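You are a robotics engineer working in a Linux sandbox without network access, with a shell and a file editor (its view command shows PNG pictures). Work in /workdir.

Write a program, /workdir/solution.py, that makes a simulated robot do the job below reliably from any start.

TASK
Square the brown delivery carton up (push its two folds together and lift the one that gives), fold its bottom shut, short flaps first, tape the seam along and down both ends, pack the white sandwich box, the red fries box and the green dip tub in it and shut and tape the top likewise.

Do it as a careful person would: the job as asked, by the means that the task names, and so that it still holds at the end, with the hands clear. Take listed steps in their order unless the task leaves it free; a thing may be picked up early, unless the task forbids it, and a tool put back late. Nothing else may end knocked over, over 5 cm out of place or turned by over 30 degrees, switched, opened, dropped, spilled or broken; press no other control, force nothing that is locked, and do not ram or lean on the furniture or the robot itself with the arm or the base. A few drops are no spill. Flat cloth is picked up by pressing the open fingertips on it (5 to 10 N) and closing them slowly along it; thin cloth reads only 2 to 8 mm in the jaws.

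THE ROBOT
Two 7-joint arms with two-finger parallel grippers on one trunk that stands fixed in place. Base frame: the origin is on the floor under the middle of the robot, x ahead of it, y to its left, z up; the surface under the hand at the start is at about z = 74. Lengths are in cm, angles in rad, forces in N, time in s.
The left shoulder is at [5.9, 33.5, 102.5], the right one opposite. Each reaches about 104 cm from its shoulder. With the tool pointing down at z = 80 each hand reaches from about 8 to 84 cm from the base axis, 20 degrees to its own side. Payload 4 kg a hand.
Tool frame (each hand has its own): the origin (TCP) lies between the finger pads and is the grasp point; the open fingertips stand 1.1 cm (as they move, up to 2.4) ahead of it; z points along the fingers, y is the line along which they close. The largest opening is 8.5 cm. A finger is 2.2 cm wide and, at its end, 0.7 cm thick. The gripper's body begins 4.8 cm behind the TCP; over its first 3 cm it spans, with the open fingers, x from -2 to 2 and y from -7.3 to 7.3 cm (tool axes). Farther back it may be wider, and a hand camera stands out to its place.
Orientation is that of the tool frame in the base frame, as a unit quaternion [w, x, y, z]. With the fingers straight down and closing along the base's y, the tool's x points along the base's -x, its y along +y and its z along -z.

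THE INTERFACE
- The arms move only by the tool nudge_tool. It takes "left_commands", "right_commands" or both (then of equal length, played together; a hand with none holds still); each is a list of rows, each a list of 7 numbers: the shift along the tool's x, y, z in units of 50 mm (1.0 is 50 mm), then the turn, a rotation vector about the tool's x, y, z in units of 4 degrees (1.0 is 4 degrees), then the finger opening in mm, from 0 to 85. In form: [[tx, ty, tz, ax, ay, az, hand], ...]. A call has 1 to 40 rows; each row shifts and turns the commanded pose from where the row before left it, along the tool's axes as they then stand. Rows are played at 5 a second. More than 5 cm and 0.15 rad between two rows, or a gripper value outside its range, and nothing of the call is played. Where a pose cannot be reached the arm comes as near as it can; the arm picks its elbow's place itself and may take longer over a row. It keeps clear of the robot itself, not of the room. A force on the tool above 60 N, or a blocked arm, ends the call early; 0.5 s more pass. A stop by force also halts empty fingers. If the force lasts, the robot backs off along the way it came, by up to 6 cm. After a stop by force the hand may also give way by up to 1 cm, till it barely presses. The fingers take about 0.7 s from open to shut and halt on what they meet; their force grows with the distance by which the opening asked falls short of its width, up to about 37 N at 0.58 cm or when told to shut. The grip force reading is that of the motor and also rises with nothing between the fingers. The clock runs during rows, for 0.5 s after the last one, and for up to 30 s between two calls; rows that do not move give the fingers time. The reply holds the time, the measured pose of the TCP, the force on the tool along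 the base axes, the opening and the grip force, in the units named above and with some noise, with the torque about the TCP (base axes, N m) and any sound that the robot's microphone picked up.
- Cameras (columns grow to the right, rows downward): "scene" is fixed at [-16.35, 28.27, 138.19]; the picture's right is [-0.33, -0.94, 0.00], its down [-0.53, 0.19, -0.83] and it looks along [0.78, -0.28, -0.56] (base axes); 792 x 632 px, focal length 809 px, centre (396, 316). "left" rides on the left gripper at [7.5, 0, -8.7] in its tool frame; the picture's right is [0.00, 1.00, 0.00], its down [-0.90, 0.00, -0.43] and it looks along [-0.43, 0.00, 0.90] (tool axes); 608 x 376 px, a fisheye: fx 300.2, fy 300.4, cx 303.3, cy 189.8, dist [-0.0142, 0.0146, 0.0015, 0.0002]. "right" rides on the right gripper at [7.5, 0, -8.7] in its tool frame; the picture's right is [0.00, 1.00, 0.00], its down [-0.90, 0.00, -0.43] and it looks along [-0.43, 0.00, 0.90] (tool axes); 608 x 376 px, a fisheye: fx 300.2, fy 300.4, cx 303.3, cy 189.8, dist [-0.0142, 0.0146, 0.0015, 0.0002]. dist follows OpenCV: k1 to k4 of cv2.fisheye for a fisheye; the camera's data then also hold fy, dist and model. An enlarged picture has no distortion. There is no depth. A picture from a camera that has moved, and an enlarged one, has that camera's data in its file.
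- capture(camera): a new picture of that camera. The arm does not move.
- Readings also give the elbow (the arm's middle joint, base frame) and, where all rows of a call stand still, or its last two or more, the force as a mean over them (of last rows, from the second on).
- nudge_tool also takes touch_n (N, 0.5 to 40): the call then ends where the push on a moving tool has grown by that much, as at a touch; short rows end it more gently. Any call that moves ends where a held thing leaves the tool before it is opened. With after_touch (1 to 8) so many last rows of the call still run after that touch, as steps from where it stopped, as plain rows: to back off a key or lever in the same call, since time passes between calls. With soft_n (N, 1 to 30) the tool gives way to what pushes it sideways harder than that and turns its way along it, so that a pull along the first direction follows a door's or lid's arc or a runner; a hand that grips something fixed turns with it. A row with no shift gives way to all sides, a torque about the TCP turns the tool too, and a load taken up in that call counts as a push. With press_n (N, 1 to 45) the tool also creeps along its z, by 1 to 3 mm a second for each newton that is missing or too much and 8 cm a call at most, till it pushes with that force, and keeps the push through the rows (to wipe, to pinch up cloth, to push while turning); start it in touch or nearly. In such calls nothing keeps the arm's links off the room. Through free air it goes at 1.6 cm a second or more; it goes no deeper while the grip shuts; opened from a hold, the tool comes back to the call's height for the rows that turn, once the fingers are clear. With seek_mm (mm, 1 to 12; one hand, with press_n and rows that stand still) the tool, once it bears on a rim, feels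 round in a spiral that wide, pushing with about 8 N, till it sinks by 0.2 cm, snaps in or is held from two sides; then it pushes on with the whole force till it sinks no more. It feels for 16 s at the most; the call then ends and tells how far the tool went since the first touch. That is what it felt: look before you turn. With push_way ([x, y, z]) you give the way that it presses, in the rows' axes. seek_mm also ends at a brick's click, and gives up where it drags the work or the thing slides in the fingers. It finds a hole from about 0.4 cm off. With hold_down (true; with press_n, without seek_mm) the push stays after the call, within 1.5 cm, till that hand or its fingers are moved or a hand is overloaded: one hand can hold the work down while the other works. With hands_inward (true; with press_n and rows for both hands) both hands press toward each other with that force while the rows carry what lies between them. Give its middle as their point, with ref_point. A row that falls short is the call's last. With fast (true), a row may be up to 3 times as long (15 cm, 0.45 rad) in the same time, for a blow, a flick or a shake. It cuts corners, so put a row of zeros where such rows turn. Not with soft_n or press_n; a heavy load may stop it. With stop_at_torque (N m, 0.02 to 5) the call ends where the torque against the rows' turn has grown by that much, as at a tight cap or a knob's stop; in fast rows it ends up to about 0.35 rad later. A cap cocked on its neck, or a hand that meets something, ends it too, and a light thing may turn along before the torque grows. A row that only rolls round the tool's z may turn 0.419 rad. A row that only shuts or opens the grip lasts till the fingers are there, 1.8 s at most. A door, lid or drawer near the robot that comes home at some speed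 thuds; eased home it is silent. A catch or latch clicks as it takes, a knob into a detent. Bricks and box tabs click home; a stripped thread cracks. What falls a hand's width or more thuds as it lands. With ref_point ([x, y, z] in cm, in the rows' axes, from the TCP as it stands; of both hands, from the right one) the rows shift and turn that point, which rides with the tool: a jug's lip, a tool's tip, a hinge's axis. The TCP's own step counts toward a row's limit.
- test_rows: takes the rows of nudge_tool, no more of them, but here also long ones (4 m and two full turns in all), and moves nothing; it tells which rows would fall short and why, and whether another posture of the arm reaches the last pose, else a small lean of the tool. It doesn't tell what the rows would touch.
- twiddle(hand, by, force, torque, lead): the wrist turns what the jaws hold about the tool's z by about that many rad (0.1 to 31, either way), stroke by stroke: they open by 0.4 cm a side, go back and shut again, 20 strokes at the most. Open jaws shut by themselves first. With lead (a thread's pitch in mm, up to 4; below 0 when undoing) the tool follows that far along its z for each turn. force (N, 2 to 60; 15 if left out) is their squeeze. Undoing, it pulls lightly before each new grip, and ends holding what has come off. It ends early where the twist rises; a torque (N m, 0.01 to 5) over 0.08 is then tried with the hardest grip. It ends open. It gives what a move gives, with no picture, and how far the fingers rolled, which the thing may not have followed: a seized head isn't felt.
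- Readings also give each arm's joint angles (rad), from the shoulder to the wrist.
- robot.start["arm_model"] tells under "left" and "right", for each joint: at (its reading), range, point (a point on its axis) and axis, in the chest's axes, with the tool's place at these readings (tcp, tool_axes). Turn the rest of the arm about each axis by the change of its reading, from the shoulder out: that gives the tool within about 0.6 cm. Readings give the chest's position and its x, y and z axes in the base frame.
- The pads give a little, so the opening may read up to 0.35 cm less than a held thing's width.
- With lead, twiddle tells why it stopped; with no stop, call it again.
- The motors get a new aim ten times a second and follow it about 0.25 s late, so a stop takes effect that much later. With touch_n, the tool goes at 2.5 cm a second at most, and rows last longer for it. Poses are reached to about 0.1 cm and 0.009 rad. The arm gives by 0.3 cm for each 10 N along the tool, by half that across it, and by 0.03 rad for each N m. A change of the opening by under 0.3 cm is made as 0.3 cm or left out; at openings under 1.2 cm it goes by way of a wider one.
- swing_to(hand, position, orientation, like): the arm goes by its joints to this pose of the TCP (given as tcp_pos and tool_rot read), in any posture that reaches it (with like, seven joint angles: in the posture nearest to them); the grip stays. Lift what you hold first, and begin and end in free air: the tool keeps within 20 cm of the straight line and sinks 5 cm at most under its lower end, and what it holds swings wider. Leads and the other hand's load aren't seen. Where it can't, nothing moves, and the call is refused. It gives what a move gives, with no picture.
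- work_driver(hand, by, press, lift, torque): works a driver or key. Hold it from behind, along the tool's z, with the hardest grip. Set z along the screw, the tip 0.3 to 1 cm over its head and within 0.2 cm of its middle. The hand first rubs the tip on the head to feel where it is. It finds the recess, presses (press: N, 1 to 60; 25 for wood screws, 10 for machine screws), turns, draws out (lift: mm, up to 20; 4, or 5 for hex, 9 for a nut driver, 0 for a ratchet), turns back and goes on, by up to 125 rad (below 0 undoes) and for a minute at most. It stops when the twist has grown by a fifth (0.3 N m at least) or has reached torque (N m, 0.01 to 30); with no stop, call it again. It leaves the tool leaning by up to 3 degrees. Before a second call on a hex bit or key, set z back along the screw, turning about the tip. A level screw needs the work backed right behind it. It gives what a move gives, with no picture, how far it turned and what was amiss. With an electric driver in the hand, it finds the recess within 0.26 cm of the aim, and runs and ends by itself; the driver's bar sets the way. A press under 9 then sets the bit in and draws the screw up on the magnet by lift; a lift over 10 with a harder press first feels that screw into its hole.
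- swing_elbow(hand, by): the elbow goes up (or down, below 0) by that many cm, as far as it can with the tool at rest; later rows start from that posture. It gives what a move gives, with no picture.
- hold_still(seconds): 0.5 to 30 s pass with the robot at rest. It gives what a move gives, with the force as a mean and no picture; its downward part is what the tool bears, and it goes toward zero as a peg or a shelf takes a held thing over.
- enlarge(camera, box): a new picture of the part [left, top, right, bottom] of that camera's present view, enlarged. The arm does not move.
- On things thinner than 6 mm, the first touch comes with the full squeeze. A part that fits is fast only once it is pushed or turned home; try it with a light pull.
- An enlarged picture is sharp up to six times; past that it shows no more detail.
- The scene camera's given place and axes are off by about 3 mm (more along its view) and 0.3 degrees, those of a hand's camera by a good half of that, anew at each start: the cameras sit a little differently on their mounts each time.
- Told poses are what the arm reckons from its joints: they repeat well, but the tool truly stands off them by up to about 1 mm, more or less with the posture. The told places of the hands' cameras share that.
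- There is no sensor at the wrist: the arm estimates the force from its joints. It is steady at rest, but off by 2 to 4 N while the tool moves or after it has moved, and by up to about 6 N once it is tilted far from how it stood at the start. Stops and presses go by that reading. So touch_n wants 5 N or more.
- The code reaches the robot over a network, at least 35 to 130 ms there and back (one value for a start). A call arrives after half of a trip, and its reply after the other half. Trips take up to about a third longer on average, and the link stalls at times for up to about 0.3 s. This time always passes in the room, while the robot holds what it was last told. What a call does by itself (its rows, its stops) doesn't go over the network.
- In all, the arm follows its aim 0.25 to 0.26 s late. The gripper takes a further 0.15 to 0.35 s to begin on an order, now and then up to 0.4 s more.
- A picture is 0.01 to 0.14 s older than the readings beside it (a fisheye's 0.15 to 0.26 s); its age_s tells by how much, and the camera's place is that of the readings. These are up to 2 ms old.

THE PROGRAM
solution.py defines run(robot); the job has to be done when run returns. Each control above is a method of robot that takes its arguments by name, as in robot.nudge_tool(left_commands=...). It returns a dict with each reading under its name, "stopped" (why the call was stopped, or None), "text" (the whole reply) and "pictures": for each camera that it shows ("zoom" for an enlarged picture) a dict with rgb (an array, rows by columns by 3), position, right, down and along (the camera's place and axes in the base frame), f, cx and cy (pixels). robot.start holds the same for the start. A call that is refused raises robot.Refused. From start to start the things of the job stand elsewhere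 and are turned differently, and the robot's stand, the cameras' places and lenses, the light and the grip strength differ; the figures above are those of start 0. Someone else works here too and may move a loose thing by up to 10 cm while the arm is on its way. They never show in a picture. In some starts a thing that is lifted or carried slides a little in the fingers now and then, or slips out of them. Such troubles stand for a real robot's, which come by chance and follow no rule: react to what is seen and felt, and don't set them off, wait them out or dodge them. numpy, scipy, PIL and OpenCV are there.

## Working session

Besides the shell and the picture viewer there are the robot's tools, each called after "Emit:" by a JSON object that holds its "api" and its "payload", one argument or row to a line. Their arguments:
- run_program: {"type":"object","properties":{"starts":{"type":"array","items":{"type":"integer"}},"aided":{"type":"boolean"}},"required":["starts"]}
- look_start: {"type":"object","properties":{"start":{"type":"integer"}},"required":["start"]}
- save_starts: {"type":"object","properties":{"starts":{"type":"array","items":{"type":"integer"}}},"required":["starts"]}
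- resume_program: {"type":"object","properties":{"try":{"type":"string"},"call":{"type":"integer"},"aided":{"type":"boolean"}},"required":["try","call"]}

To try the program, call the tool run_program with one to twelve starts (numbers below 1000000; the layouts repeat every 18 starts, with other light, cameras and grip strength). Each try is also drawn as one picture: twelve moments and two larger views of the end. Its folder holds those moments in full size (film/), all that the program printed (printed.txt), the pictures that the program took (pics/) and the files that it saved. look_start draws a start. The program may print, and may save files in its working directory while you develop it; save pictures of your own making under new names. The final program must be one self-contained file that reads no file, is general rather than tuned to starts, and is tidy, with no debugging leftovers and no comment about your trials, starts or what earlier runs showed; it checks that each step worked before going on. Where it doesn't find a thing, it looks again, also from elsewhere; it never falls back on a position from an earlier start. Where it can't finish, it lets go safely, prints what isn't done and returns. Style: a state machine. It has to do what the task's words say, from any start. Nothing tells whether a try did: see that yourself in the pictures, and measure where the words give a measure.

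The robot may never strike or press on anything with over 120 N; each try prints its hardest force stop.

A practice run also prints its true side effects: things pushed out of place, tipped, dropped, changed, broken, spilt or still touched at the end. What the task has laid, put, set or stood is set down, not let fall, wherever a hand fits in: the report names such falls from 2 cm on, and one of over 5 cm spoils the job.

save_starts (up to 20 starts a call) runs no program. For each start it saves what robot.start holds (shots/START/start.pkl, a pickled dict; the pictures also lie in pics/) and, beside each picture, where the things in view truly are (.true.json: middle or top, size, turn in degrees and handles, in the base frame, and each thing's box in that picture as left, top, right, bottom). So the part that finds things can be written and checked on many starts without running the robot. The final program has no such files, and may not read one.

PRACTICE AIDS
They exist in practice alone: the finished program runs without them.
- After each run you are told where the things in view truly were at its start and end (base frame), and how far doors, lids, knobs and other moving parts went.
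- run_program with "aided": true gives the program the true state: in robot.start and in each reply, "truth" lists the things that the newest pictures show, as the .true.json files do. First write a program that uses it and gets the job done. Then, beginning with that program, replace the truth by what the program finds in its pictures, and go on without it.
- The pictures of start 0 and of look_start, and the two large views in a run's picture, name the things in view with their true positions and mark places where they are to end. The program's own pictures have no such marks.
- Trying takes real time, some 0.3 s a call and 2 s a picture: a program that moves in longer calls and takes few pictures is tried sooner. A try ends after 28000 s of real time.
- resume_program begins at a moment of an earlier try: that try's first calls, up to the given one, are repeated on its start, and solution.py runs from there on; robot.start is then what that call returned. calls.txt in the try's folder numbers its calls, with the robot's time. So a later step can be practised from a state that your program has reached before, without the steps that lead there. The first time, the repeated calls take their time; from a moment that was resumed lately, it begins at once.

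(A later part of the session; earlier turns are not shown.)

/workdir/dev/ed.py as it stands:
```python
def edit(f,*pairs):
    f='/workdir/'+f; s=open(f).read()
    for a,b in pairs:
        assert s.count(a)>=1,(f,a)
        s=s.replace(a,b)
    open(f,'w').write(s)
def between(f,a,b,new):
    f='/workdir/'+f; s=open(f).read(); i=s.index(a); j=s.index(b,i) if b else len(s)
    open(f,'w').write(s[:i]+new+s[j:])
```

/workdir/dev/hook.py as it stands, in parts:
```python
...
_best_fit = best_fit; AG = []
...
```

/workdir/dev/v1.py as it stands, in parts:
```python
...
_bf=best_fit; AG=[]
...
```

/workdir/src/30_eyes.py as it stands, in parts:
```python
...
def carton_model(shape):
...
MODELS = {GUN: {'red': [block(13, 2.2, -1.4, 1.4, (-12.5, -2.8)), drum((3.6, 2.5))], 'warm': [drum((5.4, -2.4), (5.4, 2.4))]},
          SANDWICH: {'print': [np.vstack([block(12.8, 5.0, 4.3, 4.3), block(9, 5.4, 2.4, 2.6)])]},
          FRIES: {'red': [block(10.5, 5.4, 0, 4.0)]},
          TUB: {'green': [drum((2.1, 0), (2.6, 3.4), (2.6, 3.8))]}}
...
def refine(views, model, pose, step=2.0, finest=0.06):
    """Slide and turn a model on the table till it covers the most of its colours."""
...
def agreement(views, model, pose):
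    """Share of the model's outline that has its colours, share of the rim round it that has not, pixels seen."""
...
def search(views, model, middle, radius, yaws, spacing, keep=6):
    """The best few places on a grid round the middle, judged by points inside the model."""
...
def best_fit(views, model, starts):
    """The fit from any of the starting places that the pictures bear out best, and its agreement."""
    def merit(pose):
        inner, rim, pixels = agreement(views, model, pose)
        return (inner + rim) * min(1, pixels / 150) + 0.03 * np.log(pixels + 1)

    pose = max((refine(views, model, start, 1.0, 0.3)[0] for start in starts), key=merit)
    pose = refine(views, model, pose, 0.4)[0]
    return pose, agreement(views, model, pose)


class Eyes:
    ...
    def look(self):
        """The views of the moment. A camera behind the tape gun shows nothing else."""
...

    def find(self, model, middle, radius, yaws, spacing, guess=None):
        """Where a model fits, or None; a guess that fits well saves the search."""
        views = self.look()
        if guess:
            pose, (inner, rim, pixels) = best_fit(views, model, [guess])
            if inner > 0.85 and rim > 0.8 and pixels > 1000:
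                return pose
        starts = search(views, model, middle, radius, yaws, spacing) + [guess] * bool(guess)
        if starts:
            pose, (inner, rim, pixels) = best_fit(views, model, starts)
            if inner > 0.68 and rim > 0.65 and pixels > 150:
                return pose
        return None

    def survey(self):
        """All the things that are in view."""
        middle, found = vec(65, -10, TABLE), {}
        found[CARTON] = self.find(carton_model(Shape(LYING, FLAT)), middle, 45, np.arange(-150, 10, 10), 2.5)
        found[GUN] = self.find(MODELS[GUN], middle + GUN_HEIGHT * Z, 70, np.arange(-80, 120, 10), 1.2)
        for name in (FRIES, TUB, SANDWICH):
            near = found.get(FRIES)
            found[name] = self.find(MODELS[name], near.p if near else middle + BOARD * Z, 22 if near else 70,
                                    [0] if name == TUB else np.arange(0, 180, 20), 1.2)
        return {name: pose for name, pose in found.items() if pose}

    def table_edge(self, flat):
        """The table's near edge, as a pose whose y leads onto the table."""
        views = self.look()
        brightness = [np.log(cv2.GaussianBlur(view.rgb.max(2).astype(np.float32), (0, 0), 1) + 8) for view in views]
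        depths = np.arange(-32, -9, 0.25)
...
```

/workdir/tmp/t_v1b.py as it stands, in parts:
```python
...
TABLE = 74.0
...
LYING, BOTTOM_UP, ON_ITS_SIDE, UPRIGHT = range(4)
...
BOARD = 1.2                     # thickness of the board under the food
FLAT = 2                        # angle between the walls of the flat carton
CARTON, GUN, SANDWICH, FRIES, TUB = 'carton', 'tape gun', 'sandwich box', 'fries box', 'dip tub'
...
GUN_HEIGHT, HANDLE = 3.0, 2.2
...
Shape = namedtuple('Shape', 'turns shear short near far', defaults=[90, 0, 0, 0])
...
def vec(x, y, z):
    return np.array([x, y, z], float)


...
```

```bash
cd /workdir && cat build.sh dry.sh vt.sh lg.sh tl.sh; ls dev; cat dev/hook.py 2>/dev/null
```

```text
#!/bin/bash
# build.sh            -> final solution.py
# build.sh stub|log [extra.py] [025_start4:123 ...] [stop=inspect,pack] -> with dev hook (resumable at these state entries)
cd /workdir
python3 - "$@" <<'P'
import sys,glob,json,pickle
a=sys.argv[1:]
parts=[open(f).read().rstrip('\n') for f in sorted(glob.glob('src/*.py'))]
s='\n\n\n'.join(parts)+'\n'
if a:
    am=pickle.load(open('shots/0/start.pkl','rb'))['arm_model']; res={}
    for x in a[1:]:
        if ':' in x:
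            run,n=x.split(':'); T={l.split()[0]:float(l.split()[1]) for l in open(f'runs/{run}/calls.txt') if l[0].isdigit()}
            res[T[n]]=json.load(open(f'runs/{run}/states.json'))[n]
    stop=[y for x in a if x.startswith('stop=') for y in x[5:].split(',')]
    s+=f"STUB={a[0]=='stub'}\nRESUME={res}\nSTOP_AT={stop}\nARM_MODEL={am}\n"+open('dev/hook.py').read()
    for f in a[1:]:
        if f.endswith('.py'): s+=open(f).read()
open('solution.py','w').write(s); compile(s,'solution.py','exec'); print(len(s.splitlines()),'lines')
P
#!/bin/bash
cd /workdir; cat src/*.py > tmp/t_dry$$.py; echo 'import os' >> tmp/t_dry$$.py; cat dev/v0.py dev/dry.py >> tmp/t_dry$$.py; OMP_NUM_THREADS=1 python3 tmp/t_dry$$.py "$@"; rm tmp/t_dry$$.py
#!/bin/bash
cd /workdir; n=$1; shift; cat src/10_geometry.py src/20_arms.py src/3*.py src/40_poses.py dev/v0.py dev/$n.py > tmp/t_$n.py; python3 tmp/t_$n.py "$@"
#!/bin/bash
# lg.sh run_startN [from to] : compact log
sed -e "${Q:+s/XXXX//;#}s/ q([^)]*)//g" -e 's/ e([-]*0\.[01] [-]*0\.[01] [-]*0\.[01])//g' -e 's/ w8.5[0-9]\/0//g' -e 's/close_in:[0-9]*<//' -e "s/hand out of reach, approached as far as the arm can/OOR/" -e 's/(1 is at the shoulder)//' runs/$1/log.txt | sed -n "${2:-1},${3:-\$}p" | cut -c1-${W:-250}
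#!/bin/bash
# tape log: one line per call with the roller
grep -v "^>>" runs/$1/log.txt | sed -E 's/^\[[0-9]+\] [0-9]+s //; s/ q\([^)]*\)//; s/ p\([^)]*\)//; s/=>.* d\(/ d(/; s/ t90//; s/heard: //; s/<tape:[0-9]*//' | awk '/cmd/{print prev, "<<", $0; prev=""; next} {if(prev!="")print prev; prev=$0}' | sed 's/  */ /g' | cut -c1-${W:-200}
dry.py
ed.py
edges.json
exp1.py
exp10.py
exp11.py
exp12.py
exp13.py
exp14.py
exp15.py
exp16.py
exp2.py
exp3.py
exp4.py
exp5.py
exp6.py
exp7.py
exp8.py
exp9.py
hook.py
k1.py
k10.py
k2.py
k3.py
k4.py
k5.py
k6.py
k7.py
k8.py
k9.py
layouts.json
lib.py
p1.py
util.py
v0.py
v1.py
v10.py
v11.py
v12.py
v1b.py
v2.py
v3.py
v4.py
v5.py
v6.py
v7.py
v8.py
v9.py
x1.py
x2.py

# ======================================================================================== dev hook
import json, pickle, sys, time, traceback
np.set_printoptions(precision=2, suppress=True, linewidth=200)
LOGF = open('log.txt', 'w')
def log(*a):
    print(*a, file=LOGF); LOGF.flush()
_print = print
def f3(v, n=1): return '(' + ' '.join(f'{x:.{n}f}' for x in v) + ')'
TN = {SANDWICH: 'white sandwich box', FRIES: 'red fries box', TUB: 'green dip tub', GUN: 'red tape gun'}

class Tap:
    """wraps the robot: logs each call, keeps the truth"""
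    def __init__(s, robot):
        s.r = robot; s.start = robot.start; s.Refused = robot.Refused; s.truth = {}; s.n = 0; s.job = None; s.fresh = set(); s.inhand = {}
        s.take(robot.start); s.last = robot.start
    def take(s, r):
        if 'left_tcp_pos' in r: s.fresh = set()
        for t in r.get('truth', []) or []:
            k = t['name'].replace('brown delivery carton', 'C'); s.truth[k] = t; s.fresh.add(k)
        if 'left_tcp_pos' in r: s.last = r
    def where(s):
        f = sys._getframe(2); out = []
        while f:
            if isinstance(f.f_locals.get('self'), Job) and f.f_code.co_name not in ('lead', 'go', 'run', '<lambda>', 'state'):
                out.append(f'{f.f_code.co_name}:{f.f_lineno - JOB0}')
            f = f.f_back
        return '<'.join(out[:2])
    def brief(s):
        o = ''
        for k, t in s.truth.items():
            if 'now' in t and abs(t['now']) > 1.5 and 'back wall' not in k and 'right wall' not in k:
                if 'bottom' in k and s.job and s.job.shape.turns > 1 and abs(t['now'] - 90) < 2: continue
                o += f" {''.join(w[0] if w != 'back' else 'K' for w in k.split()[1:])}={t['now']:.0f}"
        tb = true_box(s)
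        if tb and s.job and s.job.box:
            o += f" d{f3(s.job.box.local(tb.p)[:2])} {wrap(tb.yaw - s.job.box.yaw):.0f} t{s.truth['C'].get('tilt')}"
        if s.job:
            for h, thing in s.job.arms.carrying.items():
                if thing and TN[thing] in s.fresh:
                    w, x, y, z = s.last[h + '_tool_rot']; P = Pose(np.array(s.last[h + '_tcp_pos']), Rotation.from_quat([x, y, z, w]).as_matrix())
                    o += f" in{f3(P.local(np.array(s.truth[TN[thing]]['centre'])))}"
        return o
    def slide(s):
        for h, thing in s.job.arms.carrying.items() if s.job else ():
            if not thing: s.inhand.pop(h, None)
            elif TN[thing] in s.fresh:
                w, x, y, z = s.last[h + '_tool_rot']; P = Pose(np.array(s.last[h + '_tcp_pos']), Rotation.from_quat([x, y, z, w]).as_matrix())
                now = P.local(np.array(s.truth[TN[thing]]['centre'])); was = s.inhand.get(h)
                if was is None or np.linalg.norm(now - was) > .4:
                    s.inhand[h] = now
                    if was is not None: log(f'   SLIDE {thing} {f3(was)} -> {f3(now)}')
                    if STUB: record(s.job.eyes, 'hand', {h: s.capture(camera=h)['pictures'][h]}, name=thing, inhand=now)
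    def __getattr__(s, name):
        def call(**kw):
            s.n += 1
            try: r = getattr(s.r, name)(**kw)
            except s.Refused as e:
                log(f'[{s.n}] {s.where()} REFUSED {name} {e}'); s.n -= 1; raise
            s.take(r)
            if name in ('capture', 'enlarge', 'test_rows'): return r
            o = f"[{s.n}] {r['time_s']:.0f}s {s.where()}" + ('' if name == 'nudge_tool' else ' ' + name)
            B = s.job.box if s.job and s.job.box else Pose(vec(0, 0, 0), np.eye(3))
            for h in HANDS:
                if h + '_commands' in kw or kw.get('hand') == h:
                    p = np.array(r[h + '_tcp_pos']); aim = s.job.arms.aim[h]
                    o += f" |{h[0]} p{f3(B.local(p))} e{f3((p - aim.p) @ B.R)} F{f3(np.array(r[h + '_ft_force']) @ B.R, 0)}"
                    if s.job.arms.carrying[h] == GUN and s.where().split(':')[0] in ('press_roller', 'roll_on', 'stick_tape', 'cut_tape', 'tape', ''):
                        w, x, y, z = r[h + '_tool_rot']; G = Pose(p, Rotation.from_quat([x, y, z, w]).as_matrix()) @ s.job.arms.held[h].inverse()
                        o += f" ROL{f3(B.local(G.point(ROLLER)) - s.job.deck * Z, 2)} M{f3(np.array(r[h + '_moment']) @ B.R, 2)}"
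                    if r[h + '_width'] > .05: o += f" w{r[h + '_width']:.2f}/{r[h + '_finger_force']:.0f}"
                    o += ' q' + f3(r[h + '_joint angles'])
                    if kw.get('like'): o += ' like' + f3(np.array(r[h + '_joint angles']) - kw['like'])
            if r.get('stopped'): o += ' STOP ' + str(r['stopped'])[:150]
            extra = [l[:150] for l in r['text'].split('\n') if not l.startswith(('time_s', 'left_', 'right_', 'chest', 'left joints', 'right joints', 'stop'))]
            b = s.brief()
            log(o + (' ' + str(extra) if extra else '') + (' =>' + b if b != getattr(s, 'lastb', None) else '')); s.lastb = b
            s.slide()
            return r
        return call

def true_box(tap):
    t = tap.truth
    if 'C' not in t: return None
    c = t['C']
    if 'C left wall' in t and 'C right wall' in t and t['C left wall']['now'] > 70 and c['tilt'] > 20:
        l, r = np.array(t['C left wall']['centre']), np.array(t['C right wall']['centre'])
        yaw = heading(r - l); 
        if c['tilt'] > 80 and c['tilt'] < 100 and abs(wrap(c['yaw'] - yaw, 180)) < 8: yaw += wrap(c['yaw'] - yaw, 180)
        return Pose.on_table(*((l + r) / 2)[:2], yaw)
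    return Pose.on_table(*c['centre'][:2], c['yaw'])
def true_shape(tap):
    t = tap.truth; c = t['C']
    lw = t['C left wall']['now'] if 'C left wall' in t else 2
    z = c['centre'][2] - TABLE
    turns = LYING if z < 2.5 else UPRIGHT if z < 8 else BOTTOM_UP if z < 15.5 else ON_ITS_SIDE
    end = 'bottom' if turns == BOTTOM_UP else 'top'
    g = lambda n: t.get(f'C {n} {end} flap', {}).get('now', 0)
    near, far = ('front', 'back') if turns == BOTTOM_UP else ('back', 'front')
    return Shape(turns, lw, min(g('left'), g('right')), g(near), g(far))
def true_thing(tap, name):
    t = tap.truth.get(TN[name])
    if not t: return None
    if name == GUN:
        return Pose.on_table(*t['centre'][:2], t['yaw'], GUN_HEIGHT) @ Pose(vec(3.65, .9, 0), np.eye(3))
    return Pose.on_table(*t['centre'][:2], t['yaw'], t['foot_top_z'][0] - TABLE)

RECORDS = []
def record(eyes, kind, pics, **kw):
    tap = eyes.robot; out = {}
    for cam, p in pics.items():
        out[cam] = {k: v for k, v in p.items() if k != 'rgb'}
        out[cam]['png'] = cv2.imencode('.png', np.ascontiguousarray(p['rgb']), [cv2.IMWRITE_PNG_COMPRESSION, 1])[1]
    plain = lambda v: ('Pose', v.p, v.R) if isinstance(v, Pose) else ('Shape', *v) if isinstance(v, Shape) else [plain(x) for x in v] if isinstance(v, (list, tuple)) else v
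    rec = dict(kind=kind, n=tap.n, where=tap.where(), pics=out, truth=dict(tap.truth), fresh=set(tap.fresh), carrying=dict(eyes.arms.carrying), held=plain([eyes.arms.held[h] for h in HANDS]),
               reading={k: v for k, v in tap.last.items() if k not in ('pictures', 'truth')}, **{k: plain(v) for k, v in kw.items()})
    pickle.dump(rec, open(f'look_{tap.n:04d}_{kind}.pkl', 'wb'))

RealEyes = Eyes
_best_fit = best_fit; AG = []
def best_fit(*a):
    r = _best_fit(*a); AG.append(r[1]); return r
class CamTap:
    def __init__(s, tap): s.tap = tap; s.pics = {}
    def capture(s, camera):
        r = s.tap.capture(camera=camera); s.pics[camera] = r['pictures'][camera]; return r
    def __getattr__(s, n): return getattr(s.tap, n)
class TruthEyes(RealEyes):
    """real vision, checked against the truth; with STUB the truth is used"""
    def __init__(s, robot, arms):
        RealEyes.__init__(s, CamTap(robot), arms)
    def both(s, kind, real, truth, period=360, **kw):
        AG.clear(); t0 = time.process_time()
        try: seen = real()
        except Exception:
            if not STUB: raise
            log(traceback.format_exc()); seen = None
        record(s, kind, {c: s.robot.pics[c] for c in s.views}, **kw)
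        t = truth() if s.robot.truth else None
        o = f'   see {kind} {kw.get("name", "")}'
        if isinstance(seen, Pose): o += f' {f3(seen.p[:2])} {seen.yaw:.0f}' + (f' err{f3(t.local(seen.p)[:2])} {wrap(seen.yaw - t.yaw, period):.1f}' if t else '')
        else: o += f' {tuple(seen) if isinstance(seen, Shape) else seen}' + (' WRONG ' + str(t) if t and seen != t else '')
        log(o, f3(AG[-1], 2) if AG else '', f'{time.process_time() - t0:.1f}s')
        return t if STUB and t else seen
    def survey(s):
        out = RealEyes.survey(s); record(s, 'survey', s.robot.pics)
        log('   survey', {k: (f3(v.p[:2]), round(v.yaw)) for k, v in out.items()})
        if STUB:
            out.update({n: true_thing(s.robot, n) for n in SIZE}); out[CARTON] = true_box(s.robot)
            out.setdefault(GUN, Pose.on_table(95, -25, 45, 3))
        return out
    def carton(s, guess, shape):
        return s.both('carton', lambda: RealEyes.carton(s, guess, shape), lambda: true_box(s.robot), guess=guess, shape=shape)
    def likeliest(s, box, shapes):
        def truth():
            t = true_shape(s.robot)
            return min(shapes, key=lambda x: 1000 * abs(x.turns - t.turns) + sum(abs(a - b) for a, b in zip(x[1:], t[1:])))
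        got = []
        def real():
            got.extend(RealEyes.likeliest(s, box, shapes)); return got[0]
        shape = s.both('likeliest', real, truth, guess=box, shapes=list(shapes))
        return shape, true_box(s.robot) if STUB else got[1]
    def taped(s, box, deck):
        return s.both('taped', lambda: RealEyes.taped(s, box, deck), lambda: True, guess=box, deck=deck)
    def gun(s, guess):
        return s.both('gun', lambda: RealEyes.gun(s, guess), lambda: true_thing(s.robot, GUN) if TN[GUN] in s.robot.fresh else None, guess=guess)
    def food(s, name, guess):
        def truth():
            g = true_thing(s.robot, name)
            return g._replace(R=guess.R) if name == TUB else g @ Pose(0 * X, rot(Z, 180)) if abs(wrap(g.yaw - guess.yaw)) > 90 else g
        return s.both('food', lambda: RealEyes.food(s, name, guess), truth, 180, guess=guess, name=name)
    def inside(s, name, box):
        s.look(); r = s.both('inside', lambda: RealEyes.inside(s, name, box), lambda: True, guess=box, name=name)
        for n in SIZE:
            t = s.robot.truth.get(TN[n])
            if t: log('   inside', n, f3(true_box(s.robot).local(np.array(t['centre']))), f"{wrap(t['yaw'] - box.yaw, 180):.0f}", t['tilt'], TN[n] in s.robot.fresh)
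        return r

def enc(v):
    if isinstance(v, Pose): return {'~P': [v.p.tolist(), v.R.tolist(), None if v.grip is None else float(v.grip)]}
    if isinstance(v, Shape): return {'~S': [float(x) if isinstance(x, float) else int(x) for x in v]}
    if isinstance(v, Bench): return {'~B': enc(vars(v))}
    if isinstance(v, set): return {'~s': list(v)}
    if isinstance(v, dict): return {k: enc(x) for k, x in v.items()}
    if isinstance(v, np.generic): return v.item()
    return v
def dec(v):
    if not isinstance(v, dict): return v
    if '~P' in v: return Pose(np.array(v['~P'][0]), np.array(v['~P'][1]), v['~P'][2])
    if '~S' in v: return Shape(*v['~S'])
    if '~s' in v: return set(v['~s'])
    if '~B' in v:
        b = Bench.__new__(Bench); vars(b).update(dec(v['~B'])); return b
    return {k: dec(x) for k, x in v.items()}
STATES = {}
def logged(job, tap, name):
    real = getattr(Job, name)
    def state(self):
        if sys._getframe(1).f_code.co_name == 'run':
            STATES[tap.n] = dict(state=name, job=enc({k: v for k, v in vars(job).items() if k not in ('robot', 'arms', 'eyes', 'setbacks')}),
                                 arms=enc({k: getattr(job.arms, k) for k in ('aim', 'carrying', 'held')}), truth=tap.truth.copy())
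            json.dump(STATES, open('states.json', 'w')); log(f'>> {name} at call {tap.n}')
            if name in STOP_AT: return None
        return real(self)
    state.__name__ = name
    setattr(Job, name, state)
def resume(job, tap, robot):
    st = RESUME[min(RESUME, key=lambda t: abs(t - robot.start['time_s']))]
    tap.truth = {**st['truth'], **tap.truth}
    vars(job).update(dec(st['job'])); vars(job.arms).update(dec(st['arms']))
    if 'experiment' in globals(): return experiment(job, tap)
    job.run(getattr(job, st['state']))

JOB0 = Job.__init__.__code__.co_firstlineno - 8
def run(robot):
    global print, Eyes
    tap = Tap(robot)
    def print(*a, **k):
        _print(*a, **k)
        if not k: log('!!', *a)
    Eyes = TruthEyes
    if 'arm_model' not in robot.start: tap.start = {**tap.hold_still(seconds=0.5), 'arm_model': ARM_MODEL}
    job = Job(tap); tap.job = job
    try:
        for name in ('square', 'turn', 'fold_short', 'fold_long', 'fetch_gun', 'tape', 'return_gun', 'inspect', 'pack', 'finish'): logged(job, tap, name)
        if RESUME: resume(job, tap, robot)
        else: job.run(job.survey)
    except Exception:
        log(traceback.format_exc()); raise
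```

```bash
cd /workdir && cat dev/v0.py dev/v1.py dev/dry.py dev/v7.py; cat dev/ed.py
```

```text
import pickle,json,time,sys,glob
from PIL import Image
np.set_printoptions(precision=2,suppress=True,linewidth=200)
L=json.load(open('dev/layouts.json'))
TN = {SANDWICH: 'white sandwich box', FRIES: 'red fries box', TUB: 'green dip tub', GUN: 'red tape gun', CARTON:'brown delivery carton'}
class R: pass
ST0=pickle.load(open("shots/0/start.pkl","rb"))
def arms_of(reading,carrying=None):
    r=R(); r.start={**ST0,**reading}; a=Arms(r,None)
    if carrying:
        a.carrying=carrying
        for h,t in carrying.items():
            if t: a.held[h]=gun_grip() if t==GUN else food_grip(t,36 if t==TUB else 5)
    return a
def overlay(v,colour,items=(),raw=False):
    im=v.rgb.copy()
    if not raw:
        m=v.maps[colour]; im[m>.5]=(im[m>.5]*.5+np.array([255,0,255])*.5).astype(np.uint8); z=np.abs(m)<.01; im[z]=(im[z]*.6+np.array([0,0,255])*.4).astype(np.uint8)
    for model,pose,col in items:
        for solids in model.values():
            cv2.drawContours(im,cv2.findContours(v.outline(solids,pose),cv2.RETR_LIST,cv2.CHAIN_APPROX_NONE)[0],-1,col,1)
    return im
def sheet(ims,cols,w,name='tmp/m.png',labels=None):
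    h=int(w*.66); W=np.zeros((h*((len(ims)+cols-1)//cols),w*cols,3),np.uint8)
    for k,im in enumerate(ims):
        s=min(w/im.shape[1],h/im.shape[0]); im=cv2.resize(im,None,fx=s,fy=s,interpolation=cv2.INTER_AREA)[:h,:w]
        if labels: cv2.putText(im,str(labels[k]),(3,16),0,.55,(255,255,0),1)
        W[h*(k//cols):h*(k//cols)+im.shape[0],w*(k%cols):w*(k%cols)+im.shape[1]]=im
    Image.fromarray(W).save(name)
def start_views(s):
    st=pickle.load(open(f'shots/{s}/start.pkl','rb')); a=arms_of(st)
    return [View(st['pictures'][c],a) for c in ('scene','left','right')]

def unplain(v):
    if isinstance(v,tuple) and v and isinstance(v[0],str) and v[0]=='Pose': return Pose(v[1],v[2])
    if isinstance(v,tuple) and v and isinstance(v[0],str) and v[0]=='Shape': return Shape(*v[1:])
    if isinstance(v,list): return [unplain(x) for x in v]
    return v
def load(f):
    r=pickle.load(open(f,'rb'))
    for k in ('guess','shape','shapes','held'):
        if k in r: r[k]=unplain(r[k])
    for p in r['pics'].values(): p['rgb']=cv2.imdecode(p['png'],1)
    return r
class Rb:
    def __init__(s,pics): s.pics=pics
    def capture(s,camera): return {'pictures':s.pics}
def eyes_of(r):
    a=arms_of(r['reading'],r['carrying'])
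    if r.get('held'):
        for h,v in zip(HANDS,r['held']):
            if v: a.held[h]=v
    return Eyes(Rb(r['pics']),a)

ims=[];guns={};E=json.load(open('dev/edges.json'))
_bf=best_fit; AG=[]
def best_fit(*a):
    r=_bf(*a); AG.append(r[1]); return r
for s in map(int,sys.argv[1:] or range(18)):
    t0=time.time(); st=pickle.load(open(f'shots/{s}/start.pkl','rb')); e=Eyes(Rb(st['pictures']),arms_of(st)); AG.clear(); f=e.survey(); o=f'{s:2d}'; items=[]
    for name,ag in zip((CARTON,GUN,FRIES,TUB,SANDWICH),AG):
        pose=f.get(name); t=L[str(s%18)].get(TN[name])
        if not pose: o+=f' |{name[0]} NONE'
        elif name==GUN: o+=f' |gun {pose.p[:2].round(1)} {pose.yaw:.0f}'; guns[s]=[*pose.p[:2],pose.yaw]
        elif t: d=Pose.on_table(*t['centre'][:2],t['yaw']).local(pose.p); o+=f" |{name[0]} {d[0]:.1f} {d[1]:.1f} {wrap(pose.yaw-t['yaw'],180)*(name!=TUB):.0f}"
        if pose: items.append((MODELS.get(name) or carton_model(Shape(0,FLAT)),pose,(0,255,0)))
        o+=f' ({ag[0]:.2f} {ag[1]:.2f} {ag[2]:.0f})'
    ed=e.table_edge(f.get(CARTON) or Pose.on_table(50,0,-60)); o+=f' edge {ed.yaw-E[str(s%18)][0]:.0f} {ed.p@ed.R[:,1]-E[str(s%18)][1]:.1f}'
    print(o,f'{time.time()-t0:.0f}s',flush=True)
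    ims+=[overlay(v,'print',items) for v in e.look()]
sheet(ims[:9],3,660)
json.dump(guns,open('tmp/guns.json','w'))
# kinematic dry run of the whole job on the known layouts
import traceback
GUNS={0:(92,-28,33),1:(70,-66,18),2:(100,-32,48),3:(96,-36,40),4:(94,-37,45),5:(96,-38,30),6:(92,-31,46),7:(71,-64,-17),8:(91,-35,53),9:(67,-66,12),10:(95,-37,45),11:(95,-34,22),12:(66,-58,-1),13:(95,-37,39),14:(71,-63,-1),15:(77,-58,-1),16:(95,-37,41),17:(99,-36,55)}
E=json.load(open('dev/edges.json')); V=os.environ.get('V')
def stack():
    f=sys._getframe(1); out=[]
    while f:
        if isinstance(f.f_locals.get('self'),Job) and f.f_code.co_name not in ('lead','go','run','<lambda>','close_in','find_carton'): out.append(f.f_code.co_name)
        f=f.f_back
    return out
class Fake:
    class Refused(Exception): pass
    def __init__(s,st):
        s.link={h:Linkage(st,h) for h in HANDS}; s.q={h:np.array(st[h+'_joint angles'],float) for h in HANDS}
        s.cmd={h:s.link[h].poses(s.q[h][None])[0] for h in HANDS}; s.grip=dict.fromkeys(HANDS,85); s.t=0; s.notes=[]; s.swings=0; s.ts=0; s.job=None
        s.start={**st,**s.reply()}; s.worst={}
    def reply(s,text=''):
        r={'text':text+'\nheard: rip snap','stopped':None,'time_s':s.t}; st=stack()
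        for h in HANDS:
            p,R,P,_=s.link[h].forward(s.q[h][None]); x,y,z,w=Rotation.from_matrix(R[0]).as_quat(); wd=s.grip[h]/10
            if 'fold_long' in st and h=='left': wd=max(wd,.45)
            if h=='right' and s.job and ('fetch_gun' in st or s.job.arms.carrying[h]==GUN): wd=max(wd,2.2)
            r.update({h+'_tcp_pos':p[0],h+'_tool_rot':[w,x,y,z],h+'_joint angles':s.q[h],h+'_elbow':P[0,3],h+'_width':wd,h+'_finger_force':20,h+'_ft_force':[0,0,0]})
        return r
    def note(s,key,v):
        s.worst[key]=max(s.worst.get(key,-9),v)
    def nudge_tool(s,touch_n=None,**c):
        n=len(next(iter(c.values()))); s.t+=.6; where='<'.join(stack()[:2])
        for k in range(n):
            s.t+=.2; text=''
            for key,rows in c.items():
                h=key[:-9]; row=np.array(rows[k]); assert np.linalg.norm(row[:3])<=1 and np.radians(4)*np.linalg.norm(row[3:6])<=.15 and 0<=row[6]<=85,row
                s.cmd[h]=s.cmd[h]@Pose(5*row[:3],Rotation.from_rotvec(np.radians(4)*row[3:6]).as_matrix()); s.grip[h]=row[6]
                q,m=s.link[h].approach(s.q[h][None],s.cmd[h],5); s.q[h]=q[0]; d,a=s.link[h].poses(q)[0].gap(s.cmd[h])
                if not 'travel' in [f.name for f in traceback.extract_stack()]:
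                    s.note((where,h[0],'lim'),(np.abs(q[0])-s.link[h].ends+.25).max()); s.note((where,h[0],'sing'),.2-abs(q[0][5]))
                if d>.4 or a>2:
                    text+=f'{h} hand out of reach, approached: row {k+1} (\n'; s.cmd[h]=s.link[h].poses(q)[0]; s.notes.append(f'short {where} {h[0]} {d:.1f} {a:.0f} q{q[0].round(1)}')
            if text: break
        return s.reply(text)
    def swing_to(s,hand,position,orientation,like):
        w,x,y,z=orientation; g=Pose(np.array(position),Rotation.from_quat([x,y,z,w]).as_matrix())
        q,m=s.link[hand].approach(np.array([like]),g,20); dt=1+2.8*np.abs(q[0]-s.q[hand]).max(); s.t+=dt; s.ts+=dt; s.swings+=1
        s.q[hand]=q[0]; s.cmd[hand]=s.link[hand].poses(q)[0]
        if V: print('     swing',hand,q[0].round(1),f'{dt:.0f}s')
        return s.reply()
    def hold_still(s,seconds): s.t+=seconds; return s.reply()
class Eyes:
    def __init__(s,robot,arms): s.r=robot
    def survey(s):
        l=L[str(START)]; f={n:Pose.on_table(*l[TN[n]]['centre'][:2],l[TN[n]]['yaw'],BOARD*(n!=CARTON)) for n in (CARTON,*SIZE)}
        f[GUN]=Pose.on_table(*GUNS[START],3); return f
    def table_edge(s,flat):
        a,d=E[str(START)]; R=rot(Z,a); return Pose(R[:,1]*d+TABLE*Z,R)
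    def carton(s,g,shape): return g
    def likeliest(s,box,shapes): return shapes[0],box
    def gun(s,g): return g
    def food(s,n,g): return g
    def __getattr__(s,n): return lambda *a:True
Arms.spread=lambda s,b:1
Arms.lag=lambda s,h:(lambda j:j.box.R[:,0]*.37*max(0,13.6-(j.box.inverse()@s.aim[h]@s.held[h].inverse()).point(ROLLER)[0])+.35*Z)(s.robot.job)
_travel=Arms.travel; _arc=Arms._arc; _risk=Arms._risk; RISKS=[]
def risk(s,h,p):
    r=_risk(s,h,p); RISKS.append(r); return r
Arms._risk=risk
_swing=Arms._swing; _move=Arms.move
def swing(s,h,q,g):
    RISKS.clear(); _swing(s,h,q,g); s.robot.note(('<'.join(stack()[:2]),h[0],'swingrisk'),min(RISKS)-1.5)
Arms._swing=swing
def travel(s,**w):
    where='<'.join(stack()[:2]); start=dict(s.aim); n=s.robot.swings
    rk={h:_risk(s,h,_arc(s,h,listed(w[h])[0])) for h in w}
    _travel(s,**w)
    for h in w:
        way=listed(w[h]); st=s.linkage[h].strain(s.joints(h)[None],s._dense(h,way[0],way))[0]
        s.robot.note((where,h[0],'strain'),st-1.5)
        if s.robot.swings==n: s.robot.note((where,h[0],'risk'),rk[h]-1.5)
        if V: print(f'  {where} {h[0]} q{s.joints(h).round(1)} strain {st:.1f} risk {rk[h]:.1f}')
Arms.travel=travel
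for START in map(int,sys.argv[1:] or range(18)):
    t0=time.time(); r=Fake(pickle.load(open(f'shots/{START}/start.pkl','rb'))); j=r.job=Job(r); print('==',START,end=' '); j.run(j.survey)
    print(f'  {r.t:.0f}s swings {r.swings} {r.ts:.0f}s cpu {time.time()-t0:.0f}', '; '.join(f'{a} {h} {k} {v:.1f}' for (a,h,k),v in r.worst.items() if v>.05))
    for n in r.notes[:3]: print('    ',n)
ims=[];lab=[]
for f in sys.argv[1:]:
    r=load(f)
    for c in ('left','right'):
        im=r['pics'][c]['rgb']; ims.append(im); lab.append(f.split('/')[1][4:]+' '+f.split('_')[-2]+' '+c)
sheet(ims,4 if len(ims)>2 else 2,380 if len(ims)>2 else 600,labels=lab)
def edit(f,*pairs):
    f='/workdir/'+f; s=open(f).read()
    for a,b in pairs:
        assert s.count(a)>=1,(f,a)
        s=s.replace(a,b)
    open(f,'w').write(s)
def between(f,a,b,new):
    f='/workdir/'+f; s=open(f).read(); i=s.index(a); j=s.index(b,i) if b else len(s)
    open(f,'w').write(s[:i]+new+s[j:])
```

```bash
cd /workdir && cat dev/v11.py dev/v4.py; ls runs | tail -40; du -sh runs; df -h . | tail -1
```

```text
ims=[];lab=[]
for s in map(int,sys.argv[1:]):
    st=pickle.load(open(f'shots/{s}/start.pkl','rb')); t=L[str(s%18)][TN[SANDWICH]]; V=start_views(s)
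    for c,v in zip(('scene','left'),V):
        px=v.project(np.array(t['centre'])[None])[0][0].astype(int)
        im=np.pad(overlay(v,'print',[(MODELS[SANDWICH],Pose.on_table(*t['centre'][:2],t['yaw'],BOARD),(0,255,0))]),((300,300),(300,300),(0,0))); x,y=np.clip(px+300,110,[im.shape[1]-110,im.shape[0]-110])
        ims.append(im[y-66:y+66,x-100:x+100]); lab.append(f'{s} {c}')
sheet(ims,6,260,labels=lab)
ims=[]
for f in sys.argv[1:]:
    r=load(f); e=eyes_of(r); vs=e.look()
    sh=r.get('shape') or r['shapes'][0]
    m=carton_model(sh); p,sc=refine(vs,m,r['guess'],2,.2)
    print(f,[ (tuple(s),round(refine(vs,carton_model(s),r['guess'],2,.2)[1])) for s in r.get('shapes',[sh])])
    ims+=[overlay(v,'brown',[(m,p,(0,255,0))],raw=True) for v in vs]
sheet(ims,3,660)
002_start4
003_start4
004_start4
005_start12
005_start14
006_start14
007_start12
008_start12
008_start5
009_start12
009_start14
010_start12
011_start12
012_start12
013_start12
014_start12
015_start12
016_start12
017_start12
018_start12
019_start12
020_start12
021_start12
022_start12
023_start0
023_start12
023_start4
024_start1
024_start10
024_start12
024_start15
024_start17
024_start2
024_start4
024_start5
024_start7
025_start7
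026_start12
1.2G	runs
/dev/vda        252G  2.8G   79G   4% /
```

```bash
cd /workdir && python3 - <<'P'
import sys; sys.path.insert(0,'dev')
from ed import *
between('src/30_eyes.py','    def find(self','    def table_edge','''    def find(self, model, middle, radius, yaws, spacing, guess=None):
        """Where a model fits in all pictures or at least in one, or None; a guess that fits well saves the search."""
        views = self.look()
        if guess:
            pose = best_fit(views, model, [guess])
            inner, rim, pixels = agreement(views, model, pose)
            if inner > 0.85 and rim > 0.8 and pixels > 1000:
                return pose
        starts = search(views, model, middle, radius, yaws, spacing) + [guess] * bool(guess)
        if starts:
            pose = best_fit(views, model, starts)
            for witnesses in (views, *([view] for view in views)):
                inner, rim, pixels = agreement(witnesses, model, pose)
                if inner > 0.68 and rim > 0.65 and pixels > 150:
                    return pose
        return None

    def survey(self):
        """All the things that are in view."""
        middle, found = vec(65, -10, TABLE), {}
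        found[CARTON] = self.find(carton_model(Shape(LYING, FLAT)), middle, 45, np.arange(-150, 10, 10), 2.5)
        found[GUN] = self.find(MODELS[GUN], middle + GUN_HEIGHT * Z, 70, np.arange(-80, 120, 10), 1.2)
        found[FRIES] = self.find(MODELS[FRIES], middle + BOARD * Z, 70, np.arange(0, 180, 20), 1.2)
        if found[FRIES]:
            found[TUB] = self.find(MODELS[TUB], found[FRIES].p, 20, [0], 1.2)
            found[SANDWICH] = self.find(MODELS[SANDWICH], found[FRIES].p, 16, np.arange(0, 180, 20), 1.2)
        return {name: pose for name, pose in found.items() if pose}

''')
edit('src/30_eyes.py',('''    pose = refine(views, model, pose, 0.4)[0]
    return pose, agreement(views, model, pose)''','''    return refine(views, model, pose, 0.4)[0]'''),
('bear out best, and its agreement.','bear out best.'))
edit('dev/hook.py',('''    r = _best_fit(*a); AG.append(r[1]); return r''','''    r = _best_fit(*a); AG.append(agreement(a[0], a[1], r)); return r'''))
edit('dev/v1.py',('''r=_bf(*a); AG.append(r[1]); return r''','''r=_bf(*a); AG.append(agreement(a[0],a[1],r)); return r'''))
P
(./vt.sh v1 $(seq 0 17) > tmp/a.txt 2>&1 &  cp dev/v1.py dev/v1b.py; ./vt.sh v1b $(seq 100 117) > tmp/b.txt 2>&1; wait); cat tmp/a.txt tmp/b.txt | cut -c1-230
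```

```text
 0 |c 0.2 0.2 0 (0.97 0.93 86249) |gun [ 92.3 -27.7] 29 (0.76 0.92 3128) |f -0.1 -0.3 2 (0.97 0.93 11686) |d -0.0 -0.4 -0 (1.00 0.87 2328) |s 0.0 -0.1 4 (0.71 0.99 8030) edge 0 -0.3 5s
 1 |c 0.1 0.1 -0 (0.98 0.99 90751) |gun [ 70.1 -66.1] 18 (0.80 0.98 4581) |f 0.1 0.0 -1 (0.97 0.98 4416) |d 0.0 -0.0 0 (0.88 0.99 1685) |s 0.3 -0.5 -2 (0.87 0.99 2363) edge -0 0.1 5s
 2 |c 0.2 0.0 -1 (0.96 1.00 75788) |gun [100.  -31.6] 48 (0.71 1.00 1685) |f 0.1 -0.1 1 (0.98 0.96 10981) |d 0.1 -0.2 0 (0.97 0.97 5442) |s 0.1 -0.3 0 (0.86 1.00 7464) edge -1 0.5 5s
 3 |c 0.4 0.2 -1 (0.96 1.00 78145) |t NONE (0.65 0.54 6970) |f -0.0 0.0 -1 (1.00 1.00 13558) |d -0.1 0.3 0 (0.94 1.00 3452) |s -0.0 -0.1 -0 (0.96 0.99 10053) edge 0 -0.3 5s
 4 |c 0.2 -0.0 0 (0.97 0.99 88233) |gun [ 94.2 -36.6] 45 (0.87 1.00 4714) |f -0.0 -0.3 -0 (0.97 0.98 13667) |d 0.5 -0.2 -0 (0.92 0.98 2968) |s -0.1 -0.3 -0 (0.96 0.96 10606) edge 0 -0.1 4s
 5 |c 0.1 0.1 0 (0.98 1.00 74218) |gun [ 95.7 -37.9] 101 (0.97 1.00 1306) |f -0.0 0.2 0 (0.99 1.00 13015) |d -0.1 0.2 0 (0.93 1.00 1869) |s -0.0 -0.0 1 (0.55 1.00 5176) edge 0 -0.1 4s
 6 |c -0.2 0.4 -1 (0.98 0.95 84310) |gun [ 92.2 -31. ] 46 (0.94 1.00 5987) |f -0.2 0.2 0 (0.98 0.98 10658) |d -0.2 0.0 -0 (0.97 0.97 4742) |s -0.1 0.2 -3 (0.92 0.99 7948) edge 0 0.1 5s
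 7 |c 0.3 0.1 -0 (0.98 0.98 109408) |gun [ 70.7 -64.2] -17 (0.77 0.99 3917) |f 0.1 0.1 1 (0.98 0.98 6032) |d 0.2 0.1 -0 (0.87 0.99 2736) |s 1.9 1.1 20 (0.79 0.91 1617) edge -0 0.1 5s
 8 |c 0.2 0.0 -0 (0.98 0.98 90343) |gun [ 91.2 -35. ] 53 (0.85 1.00 4261) |f 0.0 0.0 -3 (0.97 0.98 13297) |d 0.1 -0.3 0 (0.93 0.99 1976) |s -0.0 -0.2 1 (0.87 1.00 8774) edge -0 0.2 5s
 9 |c 0.0 0.1 0 (0.96 1.00 40209) |gun [ 67.5 -66. ] 12 (0.82 1.00 3466) |f 0.0 -0.1 -2 (0.93 0.99 5779) |d 0.6 -0.1 -0 (0.45 1.00 729) |s 1.9 -0.8 -7 (0.56 0.93 2173) edge 0 -0.2 6s
10 |c 0.4 0.0 -0 (0.97 1.00 52921) |gun [ 94.9 -37.1] 45 (0.90 0.99 2356) |f 0.1 0.1 3 (0.98 1.00 6452) |d 0.2 0.1 0 (0.98 1.00 3262) |s 0.0 -0.0 0 (0.93 1.00 4849) edge -0 0.4 6s
11 |c 0.3 0.1 0 (0.98 0.97 80163) |gun [ 94.6 -34.2] 22 (0.92 1.00 5732) |f -0.1 0.1 0 (0.98 1.00 9132) |d -0.1 0.1 -0 (0.88 1.00 2562) |s 0.0 0.0 -2 (0.89 1.00 9817) edge 0 -0.1 4s
12 |c 0.3 0.1 -0 (0.99 1.00 97650) |gun [ 66.1 -58.3] -2 (0.95 0.99 5504) |f -0.2 -0.1 0 (1.00 1.00 6726) |d -0.1 -0.3 0 (0.98 1.00 1832) |s 0.0 -0.3 1 (0.84 1.00 5888) edge -0 0.2 5s
13 |c 0.1 0.2 0 (0.93 1.00 93522) |gun [ 95.1 -36.6] 39 (0.86 1.00 4409) |f 0.1 0.1 -0 (0.98 1.00 11126) |d 0.1 0.1 -0 (0.99 1.00 6376) |s -1.6 0.4 -3 (0.74 0.92 4265) edge 0 0.2 6s
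14 |c -0.1 0.1 -0 (0.98 1.00 83250) |gun [ 71.1 -62.7] -1 (0.94 1.00 4847) |f -0.0 0.1 2 (0.98 1.00 6546) |d -0.0 -0.2 0 (0.93 1.00 2203) |s -0.1 0.0 1 (0.53 1.00 2693) edge -0 0.0 5s
15 |c 0.2 0.2 0 (0.98 1.00 82668) |gun [ 76.8 -58.3] -1 (0.91 0.97 4920) |f 0.2 0.1 2 (0.98 0.98 5966) |d 0.2 0.2 0 (0.96 0.99 2616) |s 1.0 -0.1 -1 (0.90 0.97 2847) edge 0 -0.0 5s
16 |c 0.2 0.2 -0 (0.97 1.00 80811) |gun [ 95.4 -36.9] 41 (0.85 1.00 3453) |f 0.1 0.0 1 (0.98 0.89 14938) |d 0.0 -0.2 -0 (0.90 0.92 2461) |s -0.1 -0.2 1 (0.91 0.97 12649) edge -0 0.2 5s
17 |c 0.2 0.0 -1 (0.98 1.00 97732) |gun [ 98.6 -35.6] 55 (0.93 0.98 3230) |f -0.2 -0.1 0 (0.99 0.99 15305) |d -0.1 -0.2 0 (0.98 1.00 4280) |s -0.1 0.7 -8 (0.96 0.80 4776) edge -1 0.6 6s
100 |c 0.4 -0.0 -0 (0.97 1.00 90079) |gun [ 95.2 -36.3] 44 (0.89 0.99 3666) |f 0.4 0.1 -1 (0.99 0.99 11342) |d 0.3 0.3 0 (0.98 0.98 2860) |s 0.4 0.2 1 (0.87 1.00 7410) edge -1 1.3 5s
101 |c 0.2 0.2 0 (0.98 0.96 75421) |gun [ 94.3 -34. ] 22 (0.93 1.00 4945) |f -0.2 0.1 0 (0.99 1.00 8788) |d -0.3 0.1 0 (0.91 0.99 2538) |s -0.1 -0.1 -1 (0.90 1.00 9370) edge 0 -0.2 5s
102 |c 0.4 -0.1 -0 (0.97 1.00 93730) |gun [ 66.1 -57.9] -1 (0.91 0.99 5123) |f -0.8 0.1 2 (0.99 0.96 6878) |d -0.5 0.2 -0 (0.79 0.97 1944) |s -0.0 -0.2 3 (0.78 1.00 5255) edge 1 0.2 5s
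103 |c 0.2 0.0 0 (0.98 1.00 107031) |gun [ 95.1 -36.6] 42 (0.91 1.00 4271) |f 0.1 -0.2 1 (0.99 0.99 16723) |d 0.2 -0.3 -0 (0.98 0.99 7449) |s -0.1 0.0 -0 (0.89 0.84 9047) edge 0 -0.3 5s
104 |c -0.0 0.1 -1 (0.98 1.00 51508) |gun [ 71.  -63.1] -2 (0.89 1.00 5096) |f 0.0 0.1 4 (0.98 1.00 4656) |d -0.2 -0.1 -0 (0.65 1.00 1076) |s 35.2 42.1 62 (1.00 0.96 329) edge -1 -0.1 5s
105 |c 0.2 0.2 -0 (0.99 1.00 90715) |gun [ 76.1 -58.4] 110 (0.97 1.00 2304) |f -0.0 0.2 -1 (0.99 1.00 6576) |d 0.2 0.1 0 (0.93 1.00 3050) |s -0.0 -0.4 -4 (0.95 0.99 3855) edge -0 -0.3 5s
106 |c 0.1 0.2 0 (0.97 1.00 64829) |gun [ 94.9 -36.7] 44 (0.91 1.00 3734) |f -0.0 0.0 -1 (0.97 0.97 10997) |d -0.2 -0.0 0 (0.83 0.99 4174) |s -0.2 -0.1 -0 (0.91 1.00 8132) edge 0 0.1 6s
107 |c 0.0 0.1 -0 (0.97 1.00 68706) |gun [ 98.8 -34.8] 53 (0.94 1.00 2369) |f -0.2 0.3 -0 (1.00 0.99 9995) |d 0.0 0.1 -0 (0.98 1.00 2898) |s 0.0 0.1 1 (0.42 0.95 4866) edge -0 0.3 6s
108 |c 0.3 0.2 -0 (0.98 0.96 74563) |gun [ 92.4 -27.5] 35 (0.86 1.00 4078) |f -0.1 0.2 -0 (0.97 0.99 9028) |d -0.0 0.4 -0 (0.83 1.00 3129) |s 0.1 -0.1 6 (0.45 1.00 3535) edge -0 -0.3 5s
109 |c -0.1 0.4 0 (0.98 1.00 94840) |gun [ 70.5 -66.1] 21 (0.72 1.00 4665) |f -0.0 -0.1 -0 (0.98 1.00 4248) |d -0.1 0.2 0 (0.96 1.00 1643) |s 0.1 -0.3 -2 (0.85 1.00 2178) edge 0 0.4 6s
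110 |c 0.4 0.0 -1 (0.96 1.00 74494) |gun [ 99.8 -31.8] 51 (0.81 0.99 1805) |f 0.3 -0.1 1 (0.98 0.98 11778) |d 0.3 0.0 -0 (0.97 0.97 5346) |s 0.1 -0.8 -3 (0.63 0.94 5550) edge 0 -0.3 6s
111 |c 0.2 0.2 -0 (0.97 1.00 102185) |gun [ 93.8 -34.7] 50 (0.61 0.97 1041) |f -0.2 0.1 -1 (1.00 0.99 18843) |d 0.5 0.5 -0 (0.95 0.94 810) |s -0.2 0.0 1 (0.88 1.00 12311) edge 1 -0.4 6s
112 |c -0.2 0.2 0 (0.97 1.00 86334) |gun [ 94.8 -36.3] 43 (0.88 1.00 4474) |f -0.1 -0.2 1 (0.99 0.99 13951) |d -0.1 -0.2 0 (0.97 1.00 5458) |s -0.1 -0.2 -0 (0.65 0.97 7168) edge 0 0.4 5s
113 |c 0.3 0.2 1 (0.97 1.00 85737) |gun [ 96.4 -38. ] 30 (0.82 0.96 5145) |f 0.2 0.3 1 (0.98 0.98 8554) |d -0.1 1.9 -0 (0.72 1.00 232) |s -0.0 -0.1 1 (0.91 1.00 9883) edge -0 0.5 6s
114 |c 0.2 0.3 -1 (0.97 0.96 72428) |gun [ 92.3 -31.8] 47 (0.89 1.00 4989) |f -0.1 -0.0 0 (1.00 1.00 8552) |d -0.1 -0.1 -0 (0.99 1.00 3921) |s -0.1 -0.2 -0 (0.91 1.00 6452) edge -0 0.0 5s
115 |c -0.2 -0.2 0 (0.98 1.00 74271) |gun [ 70.3 -63.8] -14 (0.85 0.99 3241) |f -0.3 -0.0 0 (0.98 1.00 6652) |d 0.0 -0.1 -0 (0.90 1.00 2509) |s NONE (0.38 0.95 1082) edge -1 0.1 5s
116 |c 0.1 -0.2 -0 (0.97 0.98 91907) |gun [ 90.8 -34.7] 58 (0.85 1.00 3841) |f 0.1 -0.0 -0 (0.97 0.99 13807) |d 0.1 0.0 -0 (0.97 1.00 3548) |s 0.1 -0.3 -2 (0.89 1.00 9274) edge -0 -0.1 5s
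117 |c -0.1 0.2 0 (0.97 1.00 46101) |gun [ 67.7 -66.5] 13 (0.76 1.00 4584) |f 0.4 -0.2 -1 (0.93 1.00 5821) |d 0.6 -0.1 -0 (0.44 1.00 763) |s 0.6 -0.3 -3 (0.77 0.95 3598) edge 0 -0.1 5s
```

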